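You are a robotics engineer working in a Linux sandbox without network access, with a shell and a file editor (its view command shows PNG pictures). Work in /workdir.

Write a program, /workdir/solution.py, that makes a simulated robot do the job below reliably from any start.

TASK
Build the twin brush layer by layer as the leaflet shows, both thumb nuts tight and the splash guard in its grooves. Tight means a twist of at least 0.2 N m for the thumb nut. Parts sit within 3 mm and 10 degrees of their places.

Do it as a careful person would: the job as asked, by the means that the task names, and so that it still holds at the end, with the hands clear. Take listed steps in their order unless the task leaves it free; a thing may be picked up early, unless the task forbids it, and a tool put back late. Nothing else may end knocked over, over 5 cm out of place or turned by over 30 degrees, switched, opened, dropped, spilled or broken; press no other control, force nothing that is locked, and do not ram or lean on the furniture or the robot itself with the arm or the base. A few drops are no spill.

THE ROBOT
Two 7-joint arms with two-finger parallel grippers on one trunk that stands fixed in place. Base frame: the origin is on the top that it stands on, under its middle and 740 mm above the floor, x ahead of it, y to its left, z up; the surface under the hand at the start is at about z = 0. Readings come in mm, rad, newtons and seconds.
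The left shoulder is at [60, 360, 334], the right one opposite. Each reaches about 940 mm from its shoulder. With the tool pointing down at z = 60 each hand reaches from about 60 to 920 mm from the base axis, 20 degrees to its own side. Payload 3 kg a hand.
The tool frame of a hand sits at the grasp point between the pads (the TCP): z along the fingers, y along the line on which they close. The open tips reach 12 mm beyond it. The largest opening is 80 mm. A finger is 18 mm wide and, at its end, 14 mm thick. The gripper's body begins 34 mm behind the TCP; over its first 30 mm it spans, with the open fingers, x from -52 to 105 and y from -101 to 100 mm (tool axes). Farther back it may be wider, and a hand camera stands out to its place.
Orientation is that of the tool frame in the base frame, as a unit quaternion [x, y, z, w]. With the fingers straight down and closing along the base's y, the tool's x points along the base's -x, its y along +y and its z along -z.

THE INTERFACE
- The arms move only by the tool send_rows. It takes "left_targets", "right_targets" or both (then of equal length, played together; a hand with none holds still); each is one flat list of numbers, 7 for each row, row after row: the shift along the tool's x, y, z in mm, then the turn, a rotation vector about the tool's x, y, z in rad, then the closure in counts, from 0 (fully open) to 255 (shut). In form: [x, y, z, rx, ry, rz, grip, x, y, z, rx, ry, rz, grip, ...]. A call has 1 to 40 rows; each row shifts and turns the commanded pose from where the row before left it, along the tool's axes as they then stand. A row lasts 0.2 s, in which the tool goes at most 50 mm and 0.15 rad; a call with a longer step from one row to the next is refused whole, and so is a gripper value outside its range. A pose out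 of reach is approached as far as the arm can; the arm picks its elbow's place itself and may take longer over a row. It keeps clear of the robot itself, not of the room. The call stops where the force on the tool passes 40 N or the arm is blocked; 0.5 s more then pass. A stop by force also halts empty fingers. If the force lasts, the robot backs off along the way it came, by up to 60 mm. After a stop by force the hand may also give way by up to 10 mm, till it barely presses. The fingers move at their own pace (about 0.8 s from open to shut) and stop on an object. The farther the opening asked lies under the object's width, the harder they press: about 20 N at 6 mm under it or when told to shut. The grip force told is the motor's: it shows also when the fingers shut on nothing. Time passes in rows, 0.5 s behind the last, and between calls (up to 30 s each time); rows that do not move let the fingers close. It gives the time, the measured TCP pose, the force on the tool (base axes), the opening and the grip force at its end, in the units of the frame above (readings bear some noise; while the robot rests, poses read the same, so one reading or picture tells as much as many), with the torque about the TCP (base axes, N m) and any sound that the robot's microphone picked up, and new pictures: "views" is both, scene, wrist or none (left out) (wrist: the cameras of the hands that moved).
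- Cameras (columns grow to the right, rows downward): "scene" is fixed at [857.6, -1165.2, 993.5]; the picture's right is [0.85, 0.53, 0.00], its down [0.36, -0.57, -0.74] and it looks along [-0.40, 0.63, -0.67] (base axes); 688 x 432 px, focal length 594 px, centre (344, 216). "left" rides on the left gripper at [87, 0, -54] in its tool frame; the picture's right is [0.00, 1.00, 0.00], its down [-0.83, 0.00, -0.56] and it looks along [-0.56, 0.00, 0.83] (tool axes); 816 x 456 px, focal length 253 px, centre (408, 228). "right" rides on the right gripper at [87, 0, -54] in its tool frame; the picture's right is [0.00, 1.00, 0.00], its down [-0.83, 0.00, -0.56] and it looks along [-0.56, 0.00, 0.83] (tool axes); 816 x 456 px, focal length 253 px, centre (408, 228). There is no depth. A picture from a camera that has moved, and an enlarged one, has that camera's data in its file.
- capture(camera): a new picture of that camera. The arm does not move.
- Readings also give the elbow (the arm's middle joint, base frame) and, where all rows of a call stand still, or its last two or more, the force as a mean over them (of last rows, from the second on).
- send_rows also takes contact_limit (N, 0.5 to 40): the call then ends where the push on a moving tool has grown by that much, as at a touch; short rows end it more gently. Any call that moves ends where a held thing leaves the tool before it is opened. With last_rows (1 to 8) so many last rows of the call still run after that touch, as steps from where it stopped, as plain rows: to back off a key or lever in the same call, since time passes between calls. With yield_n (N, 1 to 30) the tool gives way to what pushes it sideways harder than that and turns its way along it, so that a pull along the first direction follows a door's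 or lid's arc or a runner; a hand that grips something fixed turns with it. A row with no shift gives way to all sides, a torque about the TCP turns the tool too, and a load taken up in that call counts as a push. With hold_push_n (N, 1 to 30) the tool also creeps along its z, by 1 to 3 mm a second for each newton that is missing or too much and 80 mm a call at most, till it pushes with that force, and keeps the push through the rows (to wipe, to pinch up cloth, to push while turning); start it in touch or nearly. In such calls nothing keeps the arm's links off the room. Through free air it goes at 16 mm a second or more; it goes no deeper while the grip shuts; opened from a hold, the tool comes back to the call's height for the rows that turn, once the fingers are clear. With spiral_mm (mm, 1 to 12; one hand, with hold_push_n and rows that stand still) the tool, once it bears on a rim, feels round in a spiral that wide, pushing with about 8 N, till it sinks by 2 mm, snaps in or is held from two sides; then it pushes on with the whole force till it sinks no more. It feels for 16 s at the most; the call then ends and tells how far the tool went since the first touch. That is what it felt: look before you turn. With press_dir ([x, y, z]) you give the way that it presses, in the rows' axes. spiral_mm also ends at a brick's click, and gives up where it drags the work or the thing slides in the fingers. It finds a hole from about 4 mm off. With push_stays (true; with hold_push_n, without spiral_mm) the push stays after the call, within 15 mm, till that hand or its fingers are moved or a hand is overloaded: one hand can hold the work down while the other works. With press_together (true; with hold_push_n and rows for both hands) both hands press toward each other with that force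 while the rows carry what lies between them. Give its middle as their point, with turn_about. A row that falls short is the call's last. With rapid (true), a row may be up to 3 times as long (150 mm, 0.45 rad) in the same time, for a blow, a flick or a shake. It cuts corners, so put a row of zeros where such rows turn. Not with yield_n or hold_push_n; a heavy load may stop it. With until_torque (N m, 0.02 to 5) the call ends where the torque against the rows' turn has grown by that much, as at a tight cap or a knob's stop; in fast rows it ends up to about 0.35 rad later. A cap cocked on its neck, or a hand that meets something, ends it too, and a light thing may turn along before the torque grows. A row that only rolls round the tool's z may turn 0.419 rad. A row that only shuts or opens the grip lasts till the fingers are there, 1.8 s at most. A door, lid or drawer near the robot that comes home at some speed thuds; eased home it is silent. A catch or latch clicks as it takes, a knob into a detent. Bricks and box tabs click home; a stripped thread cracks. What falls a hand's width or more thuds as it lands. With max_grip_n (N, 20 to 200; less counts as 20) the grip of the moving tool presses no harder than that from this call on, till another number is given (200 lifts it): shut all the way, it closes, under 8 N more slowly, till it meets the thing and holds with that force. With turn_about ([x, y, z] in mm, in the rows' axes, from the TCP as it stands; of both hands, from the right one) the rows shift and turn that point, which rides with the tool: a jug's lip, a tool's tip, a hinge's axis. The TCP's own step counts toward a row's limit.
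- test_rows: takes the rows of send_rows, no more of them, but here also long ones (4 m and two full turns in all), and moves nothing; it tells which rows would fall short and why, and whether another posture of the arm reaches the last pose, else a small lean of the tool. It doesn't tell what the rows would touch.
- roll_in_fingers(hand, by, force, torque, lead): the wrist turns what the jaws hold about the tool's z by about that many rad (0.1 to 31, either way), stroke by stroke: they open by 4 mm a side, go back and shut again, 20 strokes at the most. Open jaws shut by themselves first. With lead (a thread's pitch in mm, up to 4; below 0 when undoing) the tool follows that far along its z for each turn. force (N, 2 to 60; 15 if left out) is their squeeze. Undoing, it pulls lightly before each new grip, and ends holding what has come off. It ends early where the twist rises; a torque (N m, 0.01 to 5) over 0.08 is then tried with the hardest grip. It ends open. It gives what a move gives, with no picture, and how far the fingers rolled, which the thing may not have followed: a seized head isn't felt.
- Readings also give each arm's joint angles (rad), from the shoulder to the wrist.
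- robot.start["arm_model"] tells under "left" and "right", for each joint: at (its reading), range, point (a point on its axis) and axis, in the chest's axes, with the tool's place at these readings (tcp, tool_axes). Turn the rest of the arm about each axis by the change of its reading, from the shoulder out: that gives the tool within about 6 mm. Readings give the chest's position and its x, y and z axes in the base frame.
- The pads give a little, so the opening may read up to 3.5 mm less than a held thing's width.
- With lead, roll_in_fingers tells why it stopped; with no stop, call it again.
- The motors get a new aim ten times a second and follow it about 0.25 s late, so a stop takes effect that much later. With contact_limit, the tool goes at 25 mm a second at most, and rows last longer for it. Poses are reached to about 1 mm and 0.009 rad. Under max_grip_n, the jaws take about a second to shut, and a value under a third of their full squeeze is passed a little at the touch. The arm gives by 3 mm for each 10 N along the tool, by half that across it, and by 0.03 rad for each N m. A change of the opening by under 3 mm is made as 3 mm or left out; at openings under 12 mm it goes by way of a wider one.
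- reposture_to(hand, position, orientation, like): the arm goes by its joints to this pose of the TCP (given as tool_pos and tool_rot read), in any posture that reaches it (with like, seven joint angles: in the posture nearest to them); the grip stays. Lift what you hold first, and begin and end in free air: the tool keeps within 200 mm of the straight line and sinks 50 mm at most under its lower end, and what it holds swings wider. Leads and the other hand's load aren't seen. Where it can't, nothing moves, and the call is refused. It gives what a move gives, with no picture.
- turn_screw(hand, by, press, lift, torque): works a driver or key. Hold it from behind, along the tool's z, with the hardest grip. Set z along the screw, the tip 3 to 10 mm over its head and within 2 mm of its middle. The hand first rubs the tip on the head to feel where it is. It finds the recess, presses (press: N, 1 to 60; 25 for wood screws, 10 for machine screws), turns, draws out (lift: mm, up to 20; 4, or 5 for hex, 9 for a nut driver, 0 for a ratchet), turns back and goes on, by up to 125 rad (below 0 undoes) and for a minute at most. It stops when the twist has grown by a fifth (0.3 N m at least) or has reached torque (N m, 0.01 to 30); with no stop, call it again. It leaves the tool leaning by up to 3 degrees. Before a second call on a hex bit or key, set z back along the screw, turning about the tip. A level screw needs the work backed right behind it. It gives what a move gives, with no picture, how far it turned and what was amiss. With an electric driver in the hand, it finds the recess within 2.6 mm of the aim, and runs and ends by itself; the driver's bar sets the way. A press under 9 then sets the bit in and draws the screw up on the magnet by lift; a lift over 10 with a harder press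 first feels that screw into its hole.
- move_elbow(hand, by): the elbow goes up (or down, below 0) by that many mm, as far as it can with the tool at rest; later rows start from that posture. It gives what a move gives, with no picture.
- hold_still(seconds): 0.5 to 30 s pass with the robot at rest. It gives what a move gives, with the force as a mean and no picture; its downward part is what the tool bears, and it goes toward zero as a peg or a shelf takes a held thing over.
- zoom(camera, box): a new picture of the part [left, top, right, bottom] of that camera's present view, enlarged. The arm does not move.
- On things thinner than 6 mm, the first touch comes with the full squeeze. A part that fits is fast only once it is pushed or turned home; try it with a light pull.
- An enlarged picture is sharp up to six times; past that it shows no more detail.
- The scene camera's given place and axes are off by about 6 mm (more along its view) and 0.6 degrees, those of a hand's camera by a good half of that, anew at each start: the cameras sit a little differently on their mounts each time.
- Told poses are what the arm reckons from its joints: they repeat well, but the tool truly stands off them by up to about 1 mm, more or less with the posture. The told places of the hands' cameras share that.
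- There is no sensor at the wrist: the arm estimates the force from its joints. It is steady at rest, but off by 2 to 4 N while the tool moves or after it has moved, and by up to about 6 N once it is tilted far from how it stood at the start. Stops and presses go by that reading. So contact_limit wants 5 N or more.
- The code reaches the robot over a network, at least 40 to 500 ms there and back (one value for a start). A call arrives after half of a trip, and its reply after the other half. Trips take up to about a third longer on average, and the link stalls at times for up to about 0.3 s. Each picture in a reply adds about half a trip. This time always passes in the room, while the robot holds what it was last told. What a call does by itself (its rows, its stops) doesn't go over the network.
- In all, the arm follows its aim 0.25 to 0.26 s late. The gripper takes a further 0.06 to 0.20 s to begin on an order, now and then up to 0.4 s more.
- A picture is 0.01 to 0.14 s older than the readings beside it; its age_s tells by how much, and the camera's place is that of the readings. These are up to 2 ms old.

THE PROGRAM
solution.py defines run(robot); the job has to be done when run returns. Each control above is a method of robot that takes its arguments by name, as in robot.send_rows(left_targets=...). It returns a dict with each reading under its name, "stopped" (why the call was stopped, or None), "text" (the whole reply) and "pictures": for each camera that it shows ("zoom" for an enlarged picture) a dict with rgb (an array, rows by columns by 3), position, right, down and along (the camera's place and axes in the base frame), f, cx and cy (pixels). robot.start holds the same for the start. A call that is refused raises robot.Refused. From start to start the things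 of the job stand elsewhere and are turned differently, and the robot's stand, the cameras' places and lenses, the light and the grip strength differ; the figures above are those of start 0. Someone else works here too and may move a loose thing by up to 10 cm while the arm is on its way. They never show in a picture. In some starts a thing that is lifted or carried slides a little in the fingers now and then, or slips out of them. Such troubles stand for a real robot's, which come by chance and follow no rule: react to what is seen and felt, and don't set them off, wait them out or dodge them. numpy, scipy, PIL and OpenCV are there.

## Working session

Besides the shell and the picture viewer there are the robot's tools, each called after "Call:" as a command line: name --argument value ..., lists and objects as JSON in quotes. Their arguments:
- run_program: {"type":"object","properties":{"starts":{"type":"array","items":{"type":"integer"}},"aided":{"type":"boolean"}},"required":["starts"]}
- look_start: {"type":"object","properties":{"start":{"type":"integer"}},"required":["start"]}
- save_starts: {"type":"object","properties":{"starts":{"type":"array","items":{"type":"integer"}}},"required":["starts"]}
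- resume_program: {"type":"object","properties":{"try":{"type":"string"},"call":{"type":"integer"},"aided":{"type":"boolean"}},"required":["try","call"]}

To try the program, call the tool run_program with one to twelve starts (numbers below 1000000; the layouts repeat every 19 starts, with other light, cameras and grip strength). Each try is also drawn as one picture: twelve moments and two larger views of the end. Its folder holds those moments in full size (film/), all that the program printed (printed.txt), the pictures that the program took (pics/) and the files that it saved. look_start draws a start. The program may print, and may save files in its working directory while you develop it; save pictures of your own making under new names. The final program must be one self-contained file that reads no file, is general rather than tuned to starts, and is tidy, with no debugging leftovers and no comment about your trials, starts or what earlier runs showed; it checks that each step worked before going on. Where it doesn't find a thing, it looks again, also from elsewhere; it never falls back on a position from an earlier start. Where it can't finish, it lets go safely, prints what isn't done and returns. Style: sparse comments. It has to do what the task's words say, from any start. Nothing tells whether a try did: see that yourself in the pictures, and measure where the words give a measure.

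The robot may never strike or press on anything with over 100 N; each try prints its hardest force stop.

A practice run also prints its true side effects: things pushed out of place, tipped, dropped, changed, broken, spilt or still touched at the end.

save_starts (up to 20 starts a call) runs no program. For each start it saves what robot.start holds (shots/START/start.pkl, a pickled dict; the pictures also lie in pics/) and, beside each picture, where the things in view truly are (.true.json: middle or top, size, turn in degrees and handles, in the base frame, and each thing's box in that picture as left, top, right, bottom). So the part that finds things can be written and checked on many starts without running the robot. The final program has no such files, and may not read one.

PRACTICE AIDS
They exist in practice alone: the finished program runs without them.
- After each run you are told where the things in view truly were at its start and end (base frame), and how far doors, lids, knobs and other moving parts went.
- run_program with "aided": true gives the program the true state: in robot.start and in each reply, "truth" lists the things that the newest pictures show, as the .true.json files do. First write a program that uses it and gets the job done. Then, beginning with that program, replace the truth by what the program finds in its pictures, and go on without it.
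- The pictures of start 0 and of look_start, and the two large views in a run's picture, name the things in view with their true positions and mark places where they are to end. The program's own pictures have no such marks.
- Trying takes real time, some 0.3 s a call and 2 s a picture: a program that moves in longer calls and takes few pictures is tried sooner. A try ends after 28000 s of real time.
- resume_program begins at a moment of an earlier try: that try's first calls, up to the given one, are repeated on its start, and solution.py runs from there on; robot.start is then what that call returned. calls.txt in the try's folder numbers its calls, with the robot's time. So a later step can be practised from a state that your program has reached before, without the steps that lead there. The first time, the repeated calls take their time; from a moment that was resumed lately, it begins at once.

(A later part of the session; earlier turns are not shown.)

Call:
run_program --starts '[0,1,4,21,22,25,28,29,30,31,32,35]' --aided true

```text
start 0: the program ran to its end; ended at 1009 s after 668 calls; force stops 0; side effects: none; picture: runs/023_start0/film.png
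truly, at the start (base frame, mm): blue brush ring middle [320.0, -465.0, 7.0], turned 60.0 degrees; spacer middle [503.0, -344.0, 16.0], turned 14.0 degrees; yellow brush ring middle [225.0, -270.0, 14.0], turned -58.0 degrees; spacer middle [604.0, -315.0, 16.0], turned -39.0 degrees; blue brush ring middle [339.0, -134.0, 16.0], turned -23.0 degrees; spacer middle [460.0, -144.0, 16.0], turned 73.0 degrees; yellow brush ring middle [668.0, -359.0, 16.0], turned 3.0 degrees; spacer middle [111.0, 8.0, 16.0], turned 125.0 degrees; blue brush ring middle [121.0, -170.0, 13.0], turned -108.0 degrees; spacer middle [539.0, -203.0, 16.0], turned -42.0 degrees; yellow brush ring middle [507.0, -497.0, 16.0], turned 81.0 degrees; spacer middle [249.0, -170.0, 16.0], turned 66.0 degrees; blue brush ring middle [310.0, 83.0, 16.0], turned 111.0 degrees; spacer middle [635.0, -522.0, 16.0], turned -167.0 degrees; bridge bar middle [357.0, -322.0, 21.0], turned -45.0 degrees; splash guard middle [283.0, 35.0, 59.0], turned -45.0 degrees
truly, at the end (base frame, mm): blue brush ring middle [410.0, -232.0, 60.0], turned 74.0 degrees; spacer middle [410.0, -232.0, 102.0], turned 14.0 degrees; yellow brush ring middle [446.0, -269.0, 102.0], turned -105.0 degrees; spacer middle [410.0, -233.0, 46.0], turned 15.0 degrees; blue brush ring middle [409.0, -233.0, 32.0], turned -45.0 degrees; spacer middle [409.0, -232.0, 74.0], turned 14.0 degrees; yellow brush ring middle [446.0, -270.0, 46.0], turned 14.0 degrees; blue brush ring middle [410.0, -232.0, 116.0], turned -166.0 degrees; spacer middle [445.0, -269.0, 60.0], turned -106.0 degrees; yellow brush ring middle [446.0, -269.0, 74.0], turned 135.0 degrees; spacer middle [446.0, -269.0, 115.0], turned -45.0 degrees; blue brush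 ring middle [410.0, -232.0, 88.0], turned 74.0 degrees; spacer middle [446.0, -269.0, 32.0], turned -165.0 degrees; bridge bar middle [428.0, -250.0, 127.0], turned -45.0 degrees; splash guard middle [463.0, -216.0, 75.0], turned -46.0 degrees; thumb nut middle [410.0, -232.0, 141.0], turned -150.0 degrees
Trouble: the blue ring left the fingers.
The twin brush is built.

start 1: the program ran to its end; ended at 911 s after 1366 calls; force stops 0; side effects: none; picture: runs/023_start1/film.png
truly, at the start (base frame, mm): blue brush ring middle [283.0, -425.0, 10.0], turned 37.0 degrees; spacer middle [691.0, -337.0, 14.0], turned -66.0 degrees; yellow brush ring middle [393.0, -464.0, 16.0], turned -134.0 degrees; spacer middle [265.0, -177.0, 16.0], turned 88.0 degrees; blue brush ring middle [449.0, -168.0, 16.0], turned 43.0 degrees; spacer middle [477.0, -368.0, 16.0], turned 39.0 degrees; yellow brush ring middle [592.0, -384.0, 16.0], turned -12.0 degrees; spacer middle [203.0, -43.0, 16.0], turned 28.0 degrees; blue brush ring middle [100.0, -232.0, 11.0], turned 105.0 degrees; spacer middle [497.0, -244.0, 16.0], turned -119.0 degrees; yellow brush ring middle [489.0, -489.0, 16.0], turned 46.0 degrees; blue brush ring middle [281.0, 46.0, 16.0], turned -145.0 degrees; spacer middle [607.0, -645.0, 16.0], turned -168.0 degrees; bridge bar middle [322.0, -357.0, 21.0], turned -45.0 degrees; splash guard middle [247.0, 0.0, 59.0], turned -45.0 degrees; thumb nut middle [135.0, 40.0, 18.0], turned 163.0 degrees
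truly, at the end (base frame, mm): blue brush ring middle [374.0, -268.0, 32.0], turned 75.0 degrees; spacer middle [547.0, -504.0, 16.0], turned -82.0 degrees; yellow brush ring middle [411.0, -305.0, 46.0], turned -109.0 degrees; blue brush ring middle [374.0, -268.0, 60.0], turned 75.0 degrees; yellow brush ring middle [410.0, -305.0, 74.0], turned -45.0 degrees; spacer middle [375.0, -268.0, 102.0], turned -45.0 degrees; blue brush ring middle [100.0, -232.0, 10.0], turned 105.0 degrees; yellow brush ring middle [411.0, -305.0, 102.0], turned 76.0 degrees; blue brush ring middle [374.0, -268.0, 88.0], turned 135.0 degrees; bridge bar middle [665.0, -505.0, 14.0], turned -60.0 degrees; splash guard middle [248.0, 0.0, 59.0], turned -45.0 degrees; thumb nut middle [521.0, -596.0, 18.0], turned 40.0 degrees; thumb nut middle [464.0, -537.0, 18.0], turned 31.0 degrees; leaflet middle [587.0, -92.0, 133.0], turned -45.0 degrees; twin brush base middle [398.0, -281.0, 77.0], turned -45.0 degrees; twin brush kit board middle [400.0, -279.0, 12.0], turned -45.0 degrees
Trouble: the blue ring cannot be gripped where it lies.
Trouble: the blue ring cannot be gripped where it lies.
Trouble: the left arm did not get where it was sent.
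Trouble: the left arm did not get where it was sent.
Trouble: the blue ring cannot be gripped where it lies.
Trouble: the left arm did not get where it was sent.
Giving up: the blue ring could not be dealt with.
Not fitted: blue ring, spacer, bridge bar, thumb nut, thumb nut, splash guard.

start 4: the program ran to its end; ended at 865 s after 654 calls; force stops 0; side effects: none; picture: runs/023_start4/film.png
truly, at the start (base frame, mm): blue brush ring middle [203.0, -193.0, 16.0], turned 90.0 degrees; spacer middle [626.0, -404.0, 16.0], turned 176.0 degrees; yellow brush ring middle [441.0, -570.0, 7.0], turned 141.0 degrees; spacer middle [438.0, -59.0, 16.0], turned 157.0 degrees; blue brush ring middle [339.0, -134.0, 16.0], turned -23.0 degrees; spacer middle [590.0, -226.0, 16.0], turned 152.0 degrees; yellow brush ring middle [544.0, -340.0, 16.0], turned -12.0 degrees; spacer middle [244.0, -23.0, 16.0], turned -72.0 degrees; blue brush ring middle [270.0, -341.0, 10.0], turned 111.0 degrees; spacer middle [667.0, -346.0, 16.0], turned -167.0 degrees; yellow brush ring middle [544.0, -474.0, 16.0], turned 10.0 degrees; spacer middle [78.0, -126.0, 13.0], turned -173.0 degrees; blue brush ring middle [327.0, 95.0, 15.0], turned 128.0 degrees; spacer middle [624.0, -514.0, 16.0], turned -106.0 degrees; bridge bar middle [357.0, -322.0, 21.0], turned -45.0 degrees; splash guard middle [283.0, 35.0, 59.0], turned -45.0 degrees
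truly, at the end (base frame, mm): blue brush ring middle [409.0, -232.0, 88.0], turned 134.0 degrees; spacer middle [445.0, -269.0, 60.0], turned -166.0 degrees; yellow brush ring middle [445.0, -269.0, 102.0], turned 133.0 degrees; spacer middle [445.0, -269.0, 88.0], turned 74.0 degrees; blue brush ring middle [410.0, -232.0, 32.0], turned -45.0 degrees; spacer middle [409.0, -232.0, 74.0], turned -166.0 degrees; yellow brush ring middle [445.0, -269.0, 74.0], turned 14.0 degrees; spacer middle [410.0, -232.0, 102.0], turned -106.0 degrees; blue brush ring middle [410.0, -232.0, 116.0], turned 74.0 degrees; spacer middle [445.0, -269.0, 32.0], turned -166.0 degrees; yellow brush ring middle [445.0, -269.0, 46.0], turned 14.0 degrees; spacer middle [446.0, -269.0, 116.0], turned 134.0 degrees; blue brush ring middle [410.0, -232.0, 60.0], turned 74.0 degrees; bridge bar middle [427.0, -251.0, 127.0], turned -47.0 degrees; splash guard middle [463.0, -216.0, 75.0], turned -46.0 degrees; thumb nut middle [446.0, -270.0, 141.0], turned 164.0 degrees
Trouble: the spacer left the fingers.
The twin brush is built.

start 21: the program ran to its end; ended at 856 s after 705 calls; force stops 1, the hardest at 40 N; side effects: none; picture: runs/023_start21/film.png
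truly, at the start (base frame, mm): blue brush ring middle [189.0, -160.0, 16.0], turned -111.0 degrees; spacer middle [596.0, -405.0, 16.0], turned -45.0 degrees; yellow brush ring middle [477.0, -407.0, 16.0], turned -34.0 degrees; spacer middle [525.0, -181.0, 16.0], turned -103.0 degrees; blue brush ring middle [463.0, -115.0, 16.0], turned -118.0 degrees; spacer middle [612.0, -243.0, 16.0], turned -39.0 degrees; yellow brush ring middle [550.0, -349.0, 16.0], turned -162.0 degrees; spacer middle [315.0, 95.0, 16.0], turned -20.0 degrees; blue brush ring middle [221.0, -353.0, 7.0], turned -112.0 degrees; spacer middle [633.0, -322.0, 16.0], turned 23.0 degrees; yellow brush ring middle [425.0, -468.0, 15.0], turned -140.0 degrees; blue brush ring middle [257.0, -95.0, 16.0], turned -166.0 degrees; spacer middle [660.0, -604.0, 16.0], turned -58.0 degrees; bridge bar middle [357.0, -322.0, 21.0], turned -45.0 degrees; splash guard middle [283.0, 35.0, 59.0], turned -45.0 degrees; thumb nut middle [185.0, 76.0, 18.0], turned -141.0 degrees
truly, at the end (base frame, mm): blue brush ring middle [409.0, -233.0, 60.0], turned -45.0 degrees; spacer middle [410.0, -233.0, 46.0], turned -46.0 degrees; yellow brush ring middle [446.0, -270.0, 74.0], turned 14.0 degrees; spacer middle [446.0, -270.0, 88.0], turned -166.0 degrees; blue brush ring middle [410.0, -233.0, 88.0], turned -166.0 degrees; spacer middle [410.0, -233.0, 74.0], turned 15.0 degrees; yellow brush ring middle [446.0, -270.0, 46.0], turned -166.0 degrees; spacer middle [446.0, -270.0, 116.0], turned -106.0 degrees; blue brush ring middle [410.0, -233.0, 116.0], turned -106.0 degrees; spacer middle [446.0, -270.0, 60.0], turned 74.0 degrees; yellow brush ring middle [446.0, -270.0, 102.0], turned -166.0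 degrees; blue brush ring middle [409.0, -233.0, 32.0], turned 134.0 degrees; spacer middle [446.0, -270.0, 32.0], turned 13.0 degrees; bridge bar middle [427.0, -251.0, 127.0], turned -46.0 degrees; splash guard middle [463.0, -216.0, 75.0], turned -46.0 degrees; thumb nut middle [446.0, -270.0, 141.0], turned -16.0 degrees
Trouble: the right arm did not get where it was sent.
Trouble: the spacer is no longer where it was seen.
Trouble: the spacer cannot be gripped where it lies.
The twin brush is built.

start 22: the program ran to its end; ended at 1418 s after 838 calls; force stops 0; side effects: none; picture: runs/023_start22/film.png
truly, at the start (base frame, mm): blue brush ring middle [120.0, -184.0, 10.0], turned 75.0 degrees; spacer middle [711.0, -320.0, 16.0], turned -34.0 degrees; yellow brush ring middle [374.0, -444.0, 10.0], turned -98.0 degrees; spacer middle [495.0, -151.0, 16.0], turned 171.0 degrees; blue brush ring middle [411.0, -60.0, 16.0], turned 121.0 degrees; spacer middle [622.0, -402.0, 16.0], turned -168.0 degrees; yellow brush ring middle [600.0, -290.0, 16.0], turned -169.0 degrees; spacer middle [319.0, 78.0, 16.0], turned 163.0 degrees; blue brush ring middle [212.0, -285.0, 10.0], turned 110.0 degrees; spacer middle [662.0, -357.0, 16.0], turned -174.0 degrees; yellow brush ring middle [536.0, -579.0, 15.0], turned -78.0 degrees; spacer middle [102.0, -55.0, 16.0], turned 54.0 degrees; blue brush ring middle [226.0, 21.0, 16.0], turned -138.0 degrees; spacer middle [664.0, -606.0, 16.0], turned 100.0 degrees; bridge bar middle [357.0, -322.0, 21.0], turned -45.0 degrees; splash guard middle [283.0, 35.0, 59.0], turned -45.0 degrees
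truly, at the end (base frame, mm): blue brush ring middle [410.0, -233.0, 88.0], turned 14.0 degrees; spacer middle [410.0, -233.0, 74.0], turned 14.0 degrees; yellow brush ring middle [446.0, -270.0, 102.0], turned -45.0 degrees; spacer middle [446.0, -270.0, 88.0], turned 75.0 degrees; blue brush ring middle [410.0, -233.0, 32.0], turned 74.0 degrees; spacer middle [446.0, -270.0, 60.0], turned -165.0 degrees; yellow brush ring middle [446.0, -270.0, 46.0], turned -165.0 degrees; blue brush ring middle [410.0, -233.0, 116.0], turned 73.0 degrees; spacer middle [410.0, -233.0, 46.0], turned -166.0 degrees; yellow brush ring middle [446.0, -270.0, 74.0], turned -45.0 degrees; spacer middle [446.0, -270.0, 116.0], turned -44.0 degrees; blue brush ring middle [410.0, -233.0, 60.0], turned 134.0 degrees; spacer middle [446.0, -270.0, 32.0], turned 135.0 degrees; bridge bar middle [428.0, -250.0, 127.0], turned -47.0 degrees; splash guard middle [463.0, -216.0, 75.0], turned -46.0 degrees; thumb nut middle [446.0, -270.0, 141.0], turned -63.0 degrees
Trouble: the fingers met something on their way to the spacer.
Trouble: the spacer is no longer where it was seen.
Trouble: the spacer cannot be gripped where it lies.
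Trouble: the fingers met something on their way to the spacer.
Trouble: the spacer cannot be gripped where it lies.
Trouble: the spacer is no longer where it was seen.
Trouble: the spacer cannot be gripped where it lies.
The twin brush is built.

start 25: the program crashed; ended at 619 s after 606 calls; force stops 0; side effects: none; picture: runs/023_start25/film.png
truly, at the start (base frame, mm): blue brush ring middle [301.0, -369.0, 10.0], turned -74.0 degrees; spacer middle [617.0, -404.0, 16.0], turned 179.0 degrees; yellow brush ring middle [427.0, -390.0, 16.0], turned -50.0 degrees; spacer middle [546.0, -170.0, 16.0], turned 39.0 degrees; blue brush ring middle [339.0, -134.0, 16.0], turned -23.0 degrees; spacer middle [624.0, -240.0, 16.0], turned -134.0 degrees; yellow brush ring middle [544.0, -339.0, 16.0], turned -12.0 degrees; spacer middle [303.0, -40.0, 16.0], turned 19.0 degrees; blue brush ring middle [205.0, -134.0, 16.0], turned -1.0 degrees; spacer middle [653.0, -355.0, 16.0], turned -46.0 degrees; yellow brush ring middle [512.0, -564.0, 13.0], turned 99.0 degrees; spacer middle [92.0, -148.0, 12.0], turned 129.0 degrees; blue brush ring middle [144.0, 36.0, 16.0], turned 8.0 degrees; spacer middle [632.0, -583.0, 16.0], turned -20.0 degrees; bridge bar middle [357.0, -322.0, 21.0], turned -45.0 degrees; splash guard middle [283.0, 35.0, 59.0], turned -45.0 degrees
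truly, at the end (base frame, mm): blue brush ring middle [409.0, -232.0, 60.0], turned -45.0 degrees; spacer middle [446.0, -270.0, 60.0], turned -165.0 degrees; yellow brush ring middle [446.0, -269.0, 46.0], turned 15.0 degrees; spacer middle [446.0, -270.0, 88.0], turned 75.0 degrees; blue brush ring middle [409.0, -232.0, 32.0], turned -45.0 degrees; spacer middle [409.0, -233.0, 74.0], turned -104.0 degrees; yellow brush ring middle [446.0, -269.0, 74.0], turned 15.0 degrees; spacer middle [507.0, -493.0, 16.0], turned -56.0 degrees; blue brush ring middle [409.0, -232.0, 116.0], turned 15.0 degrees; spacer middle [446.0, -270.0, 32.0], turned -45.0 degrees; yellow brush ring middle [446.0, -269.0, 102.0], turned -165.0 degrees; blue brush ring middle [409.0, -232.0, 88.0], turned -46.0 degrees; spacer middle [409.0, -232.0, 46.0], turned 15.0 degrees; bridge bar middle [734.0, -435.0, 14.0], turned -60.0 degrees; splash guard middle [283.0, 35.0, 59.0], turned -45.0 degrees; thumb nut middle [249.0, 0.0, 18.0], turned 106.0 degrees
Trouble: the spacer left the fingers.
Trouble: the blue ring left the fingers.
Trouble: the spacer cannot be gripped where it lies.
Traceback (most recent call last):
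  File "solution.py", line 1499, in run
    job.build()
    ~~~~~~~~~^^
  File "solution.py", line 1483, in build
    self.persist(partial(self.fit, part), part.kind)
    ~~~~~~~~~~~~^^^^^^^^^^^^^^^^^^^^^^^^^^^^^^^^^^^^
  File "solution.py", line 1467, in persist
    self.survey(wanted)
    ~~~~~~~~~~~^^^^^^^^
  File "solution.py", line 1098, in survey
    self.bench.loose = spot_things(views, self.bench)
                       ~~~~~~~~~~~^^^^^^^^^^^^^^^^^^^
  File "solution.py", line 749, in spot_things
    score = np.max([plan.likeness(kind.name) * plan.steep for plan in plans], 0) * free
            ~~~~~~^^^^^^^^^^^^^^^^^^^^^^^^^^^^^^^^^^^^^^^^^^^^^^^^^^^^^^^^^^^^^^
ValueError: zero-size array to reduction operation maximum which has no identity

start 28: the program ran to its end; ended at 1040 s after 813 calls; force stops 0; side effects: none; picture: runs/023_start28/film.png
truly, at the start (base frame, mm): blue brush ring middle [248.0, -294.0, 14.0], turned -82.0 degrees; spacer middle [628.0, -402.0, 16.0], turned 132.0 degrees; yellow brush ring middle [307.0, -488.0, 7.0], turned 132.0 degrees; spacer middle [503.0, -156.0, 16.0], turned -40.0 degrees; blue brush ring middle [339.0, -134.0, 16.0], turned -23.0 degrees; spacer middle [599.0, -306.0, 16.0], turned 20.0 degrees; yellow brush ring middle [521.0, -353.0, 16.0], turned -150.0 degrees; spacer middle [323.0, 57.0, 16.0], turned 80.0 degrees; blue brush ring middle [149.0, -172.0, 16.0], turned -158.0 degrees; spacer middle [676.0, -342.0, 16.0], turned 162.0 degrees; yellow brush ring middle [395.0, -602.0, 7.0], turned 22.0 degrees; blue brush ring middle [247.0, -14.0, 16.0], turned 62.0 degrees; spacer middle [549.0, -440.0, 16.0], turned -22.0 degrees; bridge bar middle [357.0, -322.0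, 21.0], turned -45.0 degrees; splash guard middle [283.0, 35.0, 59.0], turned -45.0 degrees; thumb nut middle [141.0, 54.0, 18.0], turned 171.0 degrees
truly, at the end (base frame, mm): blue brush ring middle [409.0, -233.0, 116.0], turned -106.0 degrees; spacer middle [446.0, -270.0, 32.0], turned 134.0 degrees; yellow brush ring middle [446.0, -270.0, 102.0], turned 74.0 degrees; spacer middle [409.0, -233.0, 102.0], turned -45.0 degrees; blue brush ring middle [409.0, -233.0, 32.0], turned -46.0 degrees; spacer middle [446.0, -270.0, 88.0], turned 14.0 degrees; yellow brush ring middle [446.0, -270.0, 74.0], turned -106.0 degrees; spacer middle [446.0, -270.0, 116.0], turned -46.0 degrees; blue brush ring middle [409.0, -233.0, 88.0], turned -105.0 degrees; spacer middle [410.0, -233.0, 46.0], turned -165.0 degrees; yellow brush ring middle [446.0, -270.0, 46.0], turned 74.0 degrees; blue brush ring middle [410.0, -233.0, 60.0], turned 14.0 degrees; spacer middle [410.0, -233.0, 74.0], turned 14.0 degrees; bridge bar middle [427.0, -251.0, 127.0], turned -47.0 degrees; splash guard middle [463.0, -216.0, 75.0], turned -46.0 degrees; thumb nut middle [446.0, -270.0, 141.0], turned -95.0 degrees
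Trouble: the blue ring left the fingers.
The twin brush is built.

start 29: the program ran to its end; ended at 959 s after 714 calls; force stops 0; side effects: none; picture: runs/023_start29/film.png
truly, at the start (base frame, mm): blue brush ring middle [318.0, -474.0, 7.0], turned -71.0 degrees; spacer middle [670.0, -360.0, 16.0], turned 120.0 degrees; spacer middle [451.0, -99.0, 16.0], turned 147.0 degrees; blue brush ring middle [327.0, -150.0, 16.0], turned 76.0 degrees; spacer middle [527.0, -183.0, 16.0], turned -75.0 degrees; yellow brush ring middle [567.0, -293.0, 16.0], turned -64.0 degrees; spacer middle [298.0, 85.0, 16.0], turned -114.0 degrees; blue brush ring middle [173.0, -137.0, 16.0], turned -120.0 degrees; spacer middle [595.0, -217.0, 16.0], turned 49.0 degrees; yellow brush ring middle [497.0, -443.0, 16.0], turned -178.0 degrees; spacer middle [45.0, -160.0, 7.0], turned 44.0 degrees; blue brush ring middle [272.0, -67.0, 16.0], turned 21.0 degrees; spacer middle [653.0, -583.0, 16.0], turned 59.0 degrees; bridge bar middle [357.0, -322.0, 21.0], turned -45.0 degrees; splash guard middle [283.0, 35.0, 59.0], turned -45.0 degrees; thumb nut middle [164.0, 74.0, 18.0], turned -92.0 degrees
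truly, at the end (base frame, mm): blue brush ring middle [409.0, -232.0, 88.0], turned -51.0 degrees; spacer middle [446.0, -270.0, 32.0], turned 134.0 degrees; yellow brush ring middle [446.0, -270.0, 101.0], turned 75.0 degrees; spacer middle [446.0, -270.0, 60.0], turned 74.0 degrees; blue brush ring middle [410.0, -232.0, 32.0], turned 75.0 degrees; spacer middle [446.0, -269.0, 88.0], turned -165.0 degrees; yellow brush ring middle [446.0, -270.0, 74.0], turned -46.0 degrees; spacer middle [410.0, -232.0, 102.0], turned -164.0 degrees; blue brush ring middle [409.0, -232.0, 116.0], turned -165.0 degrees; spacer middle [410.0, -232.0, 74.0], turned 15.0 degrees; yellow brush ring middle [446.0, -269.0, 46.0], turned -166.0 degrees; spacer middle [446.0, -269.0, 115.0], turned -45.0 degrees; blue brush ring middle [410.0, -232.0, 60.0], turned 15.0 degrees; spacer middle [410.0, -232.0, 46.0], turned 74.0 degrees; bridge bar middle [427.0, -251.0, 127.0], turned -44.0 degrees; splash guard middle [464.0, -216.0, 75.0], turned -46.0 degrees
Trouble: the splash guard does not go into its grooves.
The twin brush is built.

start 30: the program ran to its end; ended at 931 s after 678 calls; force stops 0; side effects: none; picture: runs/023_start30/film.png
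truly, at the start (base frame, mm): blue brush ring middle [250.0, -304.0, 13.0], turned -34.0 degrees; spacer middle [633.0, -403.0, 16.0], turned 142.0 degrees; yellow brush ring middle [431.0, -463.0, 16.0], turned -111.0 degrees; spacer middle [332.0, -103.0, 16.0], turned 49.0 degrees; blue brush ring middle [498.0, -156.0, 16.0], turned 110.0 degrees; spacer middle [574.0, -245.0, 16.0], turned 171.0 degrees; yellow brush ring middle [533.0, -335.0, 16.0], turned 0.0 degrees; spacer middle [368.0, -43.0, 16.0], turned 6.0 degrees; blue brush ring middle [146.0, -192.0, 14.0], turned 154.0 degrees; spacer middle [698.0, -329.0, 16.0], turned 22.0 degrees; yellow brush ring middle [521.0, -563.0, 15.0], turned 26.0 degrees; spacer middle [110.0, -45.0, 16.0], turned 138.0 degrees; blue brush ring middle [277.0, -59.0, 16.0], turned -155.0 degrees; spacer middle [621.0, -557.0, 16.0], turned 172.0 degrees; bridge bar middle [357.0, -322.0, 21.0], turned -45.0 degrees; splash guard middle [283.0, 35.0, 59.0], turned -45.0 degrees
truly, at the end (base frame, mm): blue brush ring middle [409.0, -233.0, 88.0], turned -46.0 degrees; spacer middle [445.0, -270.0, 32.0], turned 135.0 degrees; yellow brush ring middle [445.0, -270.0, 46.0], turned -105.0 degrees; spacer middle [445.0, -270.0, 60.0], turned 15.0 degrees; blue brush ring middle [409.0, -233.0, 60.0], turned 134.0 degrees; spacer middle [446.0, -270.0, 88.0], turned 135.0 degrees; yellow brush ring middle [446.0, -269.0, 74.0], turned 15.0 degrees; spacer middle [410.0, -232.0, 102.0], turned -46.0 degrees; blue brush ring middle [410.0, -232.0, 116.0], turned 74.0 degrees; spacer middle [409.0, -233.0, 74.0], turned 14.0 degrees; yellow brush ring middle [446.0, -270.0, 102.0], turned 75.0 degrees; spacer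 middle [446.0, -270.0, 116.0], turned 135.0 degrees; blue brush ring middle [410.0, -233.0, 32.0], turned -165.0 degrees; spacer middle [410.0, -233.0, 46.0], turned -166.0 degrees; bridge bar middle [428.0, -252.0, 127.0], turned -47.0 degrees; splash guard middle [463.0, -216.0, 75.0], turned -45.0 degrees
Trouble: the spacer left the fingers.
The twin brush is built.

start 31: the program ran to its end; ended at 1023 s after 729 calls; force stops 1, the hardest at 40 N; side effects: none; picture: runs/023_start31/film.png
truly, at the start (base frame, mm): blue brush ring middle [214.0, -260.0, 14.0], turned -10.0 degrees; spacer middle [596.0, -405.0, 16.0], turned -45.0 degrees; yellow brush ring middle [408.0, -488.0, 7.0], turned -127.0 degrees; spacer middle [475.0, -101.0, 16.0], turned 70.0 degrees; blue brush ring middle [339.0, -134.0, 16.0], turned -23.0 degrees; spacer middle [568.0, -224.0, 16.0], turned 47.0 degrees; yellow brush ring middle [539.0, -329.0, 16.0], turned -47.0 degrees; spacer middle [285.0, 93.0, 16.0], turned 45.0 degrees; blue brush ring middle [119.0, -207.0, 7.0], turned -56.0 degrees; spacer middle [519.0, -142.0, 16.0], turned 23.0 degrees; yellow brush ring middle [246.0, -379.0, 7.0], turned -36.0 degrees; spacer middle [284.0, -209.0, 16.0], turned 122.0 degrees; blue brush ring middle [231.0, -80.0, 16.0], turned -81.0 degrees; spacer middle [503.0, -649.0, 7.0], turned -59.0 degrees; bridge bar middle [357.0, -322.0, 21.0], turned -45.0 degrees; splash guard middle [283.0, 35.0, 59.0], turned -45.0 degrees
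truly, at the end (base frame, mm): blue brush ring middle [410.0, -233.0, 116.0], turned -46.0 degrees; spacer middle [446.0, -270.0, 32.0], turned -46.0 degrees; yellow brush ring middle [446.0, -269.0, 74.0], turned -44.0 degrees; spacer middle [409.0, -233.0, 74.0], turned 14.0 degrees; blue brush ring middle [409.0, -233.0, 32.0], turned -46.0 degrees; spacer middle [446.0, -269.0, 60.0], turned 15.0 degrees; yellow brush ring middle [446.0, -270.0, 46.0], turned -45.0 degrees; spacer middle [446.0, -269.0, 116.0], turned -45.0 degrees; blue brush ring middle [410.0, -232.0, 88.0], turned -46.0 degrees; spacer middle [446.0, -270.0, 88.0], turned 75.0 degrees; yellow brush ring middle [446.0, -269.0, 102.0], turned 15.0 degrees; blue brush ring middle [410.0, -233.0, 60.0], turned -106.0 degrees; bridge bar middle [427.0, -251.0, 127.0], turned -46.0 degrees; splash guard middle [463.0, -215.0, 75.0], turned -45.0 degrees; thumb nut middle [409.0, -233.0, 141.0], turned 32.0 degrees; thumb nut middle [446.0, -270.0, 141.0], turned -61.0 degrees
Trouble: the fingers met something on their way to the bridge bar.
Trouble: the right arm did not get where it was sent.
The twin brush is built.

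start 32: the program ran to its end; ended at 913 s after 651 calls; force stops 0; side effects: none; picture: runs/023_start32/film.png
truly, at the start (base frame, mm): blue brush ring middle [90.0, -202.0, 7.0], turned 46.0 degrees; spacer middle [596.0, -405.0, 16.0], turned -45.0 degrees; yellow brush ring middle [248.0, -206.0, 16.0], turned -71.0 degrees; spacer middle [414.0, -88.0, 16.0], turned -28.0 degrees; blue brush ring middle [339.0, -134.0, 16.0], turned -23.0 degrees; spacer middle [559.0, -209.0, 16.0], turned -122.0 degrees; yellow brush ring middle [544.0, -340.0, 16.0], turned -12.0 degrees; spacer middle [368.0, -43.0, 16.0], turned 6.0 degrees; blue brush ring middle [264.0, -420.0, 7.0], turned 92.0 degrees; spacer middle [471.0, -119.0, 16.0], turned -85.0 degrees; yellow brush ring middle [461.0, -504.0, 15.0], turned -135.0 degrees; spacer middle [115.0, -75.0, 16.0], turned -57.0 degrees; blue brush ring middle [220.0, -39.0, 16.0], turned 26.0 degrees; spacer middle [664.0, -615.0, 14.0], turned -112.0 degrees; bridge bar middle [357.0, -322.0, 21.0], turned -45.0 degrees; splash guard middle [283.0, 35.0, 59.0], turned -45.0 degrees
truly, at the end (base frame, mm): blue brush ring middle [410.0, -233.0, 116.0], turned -46.0 degrees; spacer middle [446.0, -269.0, 32.0], turned -46.0 degrees; yellow brush ring middle [446.0, -270.0, 102.0], turned -106.0 degrees; spacer middle [410.0, -233.0, 46.0], turned -46.0 degrees; blue brush ring middle [409.0, -233.0, 32.0], turned -46.0 degrees; spacer middle [446.0, -269.0, 60.0], turned -166.0 degrees; yellow brush ring middle [446.0, -269.0, 46.0], turned 14.0 degrees; spacer middle [409.0, -233.0, 74.0], turned -46.0 degrees; blue brush ring middle [410.0, -232.0, 88.0], turned -166.0 degrees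; spacer middle [446.0, -270.0, 116.0], turned -166.0 degrees; yellow brush ring middle [446.0, -269.0, 74.0], turned -106.0 degrees; spacer middle [410.0, -232.0, 102.0], turned -106.0 degrees; blue brush ring middle [410.0, -232.0, 60.0], turned -46.0 degrees; spacer middle [446.0, -269.0, 88.0], turned -106.0 degrees; bridge bar middle [427.0, -251.0, 127.0], turned -47.0 degrees; splash guard middle [463.0, -216.0, 75.0], turned -46.0 degrees
Trouble: the spacer left the fingers.
The twin brush is built.

start 35: the program ran to its end; ended at 866 s after 697 calls; force stops 0; side effects: none; picture: runs/023_start35/film.png
truly, at the start (base frame, mm): blue brush ring middle [216.0, -262.0, 14.0], turned -146.0 degrees; spacer middle [549.0, -174.0, 16.0], turned 59.0 degrees; yellow brush ring middle [412.0, -388.0, 16.0], turned 47.0 degrees; spacer middle [437.0, -62.0, 16.0], turned 107.0 degrees; blue brush ring middle [339.0, -134.0, 16.0], turned -23.0 degrees; spacer middle [648.0, -355.0, 16.0], turned 157.0 degrees; yellow brush ring middle [571.0, -314.0, 16.0], turned 177.0 degrees; blue brush ring middle [104.0, -164.0, 11.0], turned -149.0 degrees; spacer middle [484.0, -119.0, 16.0], turned -179.0 degrees; yellow brush ring middle [440.0, -496.0, 12.0], turned 60.0 degrees; spacer middle [136.0, -27.0, 16.0], turned 60.0 degrees; blue brush ring middle [206.0, -62.0, 16.0], turned 91.0 degrees; spacer middle [623.0, -558.0, 16.0], turned -137.0 degrees; bridge bar middle [357.0, -322.0, 21.0], turned -45.0 degrees; splash guard middle [283.0, 35.0, 59.0], turned -45.0 degrees; thumb nut middle [191.0, 69.0, 18.0], turned 153.0 degrees
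truly, at the end (base frame, mm): blue brush ring middle [409.0, -232.0, 116.0], turned -167.0 degrees; spacer middle [409.0, -233.0, 74.0], turned 73.0 degrees; yellow brush ring middle [446.0, -270.0, 74.0], turned 74.0 degrees; spacer middle [410.0, -233.0, 102.0], turned 73.0 degrees; blue brush ring middle [409.0, -233.0, 32.0], turned -46.0 degrees; spacer middle [410.0, -233.0, 46.0], turned -166.0 degrees; yellow brush ring middle [446.0, -270.0, 46.0], turned -166.0 degrees; spacer middle [446.0, -270.0, 116.0], turned 14.0 degrees; blue brush ring middle [410.0, -233.0, 88.0], turned 133.0 degrees; spacer middle [446.0, -270.0, 88.0], turned 134.0 degrees; yellow brush ring middle [446.0, -270.0, 102.0], turned 134.0 degrees; blue brush ring middle [409.0, -232.0, 60.0], turned 74.0 degrees; spacer middle [446.0, -270.0, 32.0], turned -105.0 degrees; bridge bar middle [428.0, -252.0, 127.0], turned -47.0 degrees; splash guard middle [463.0, -216.0, 75.0], turned -45.0 degrees; thumb nut middle [446.0, -270.0, 141.0], turned -92.0 degrees
Trouble: the blue ring left the fingers.
Trouble: the spacer is no longer where it was seen.
Trouble: the splash guard left the fingers.
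The twin brush is built.
```

```bash
cd /workdir && ls && wc -l src/*.py && ls runs | tail -15
```

```text
__pycache__
ba.pkl
ba.py
basefit.pkl
build.py
dv.py
ed.py
ev.py
ev1.py
fitbase.py
fitdisc.py
lib0.py
mont.py
pics
plan_all.py
resume.py
runs
s.py
shots
sim_all.py
solution.py
src
start0
t2.py
tri.py
v
x
   18 src/a_const.py
   14 src/a_head.py
  101 src/b_geom.py
  181 src/c_arm.py
  176 src/d_fit.py
   44 src/dev_collect.py
   37 src/dev_log.py
   54 src/dev_phys.py
   96 src/dev_stage1.py
   63 src/e_see.py
   65 src/f_models.py
  116 src/g_kinds.py
  187 src/h_room.py
  546 src/i_job.py
   21 src/x_roll.py
 1719 total
020_start5
021_start5
022_start5
023_start0
023_start1
023_start21
023_start22
023_start25
023_start28
023_start29
023_start30
023_start31
023_start32
023_start35
023_start4
```

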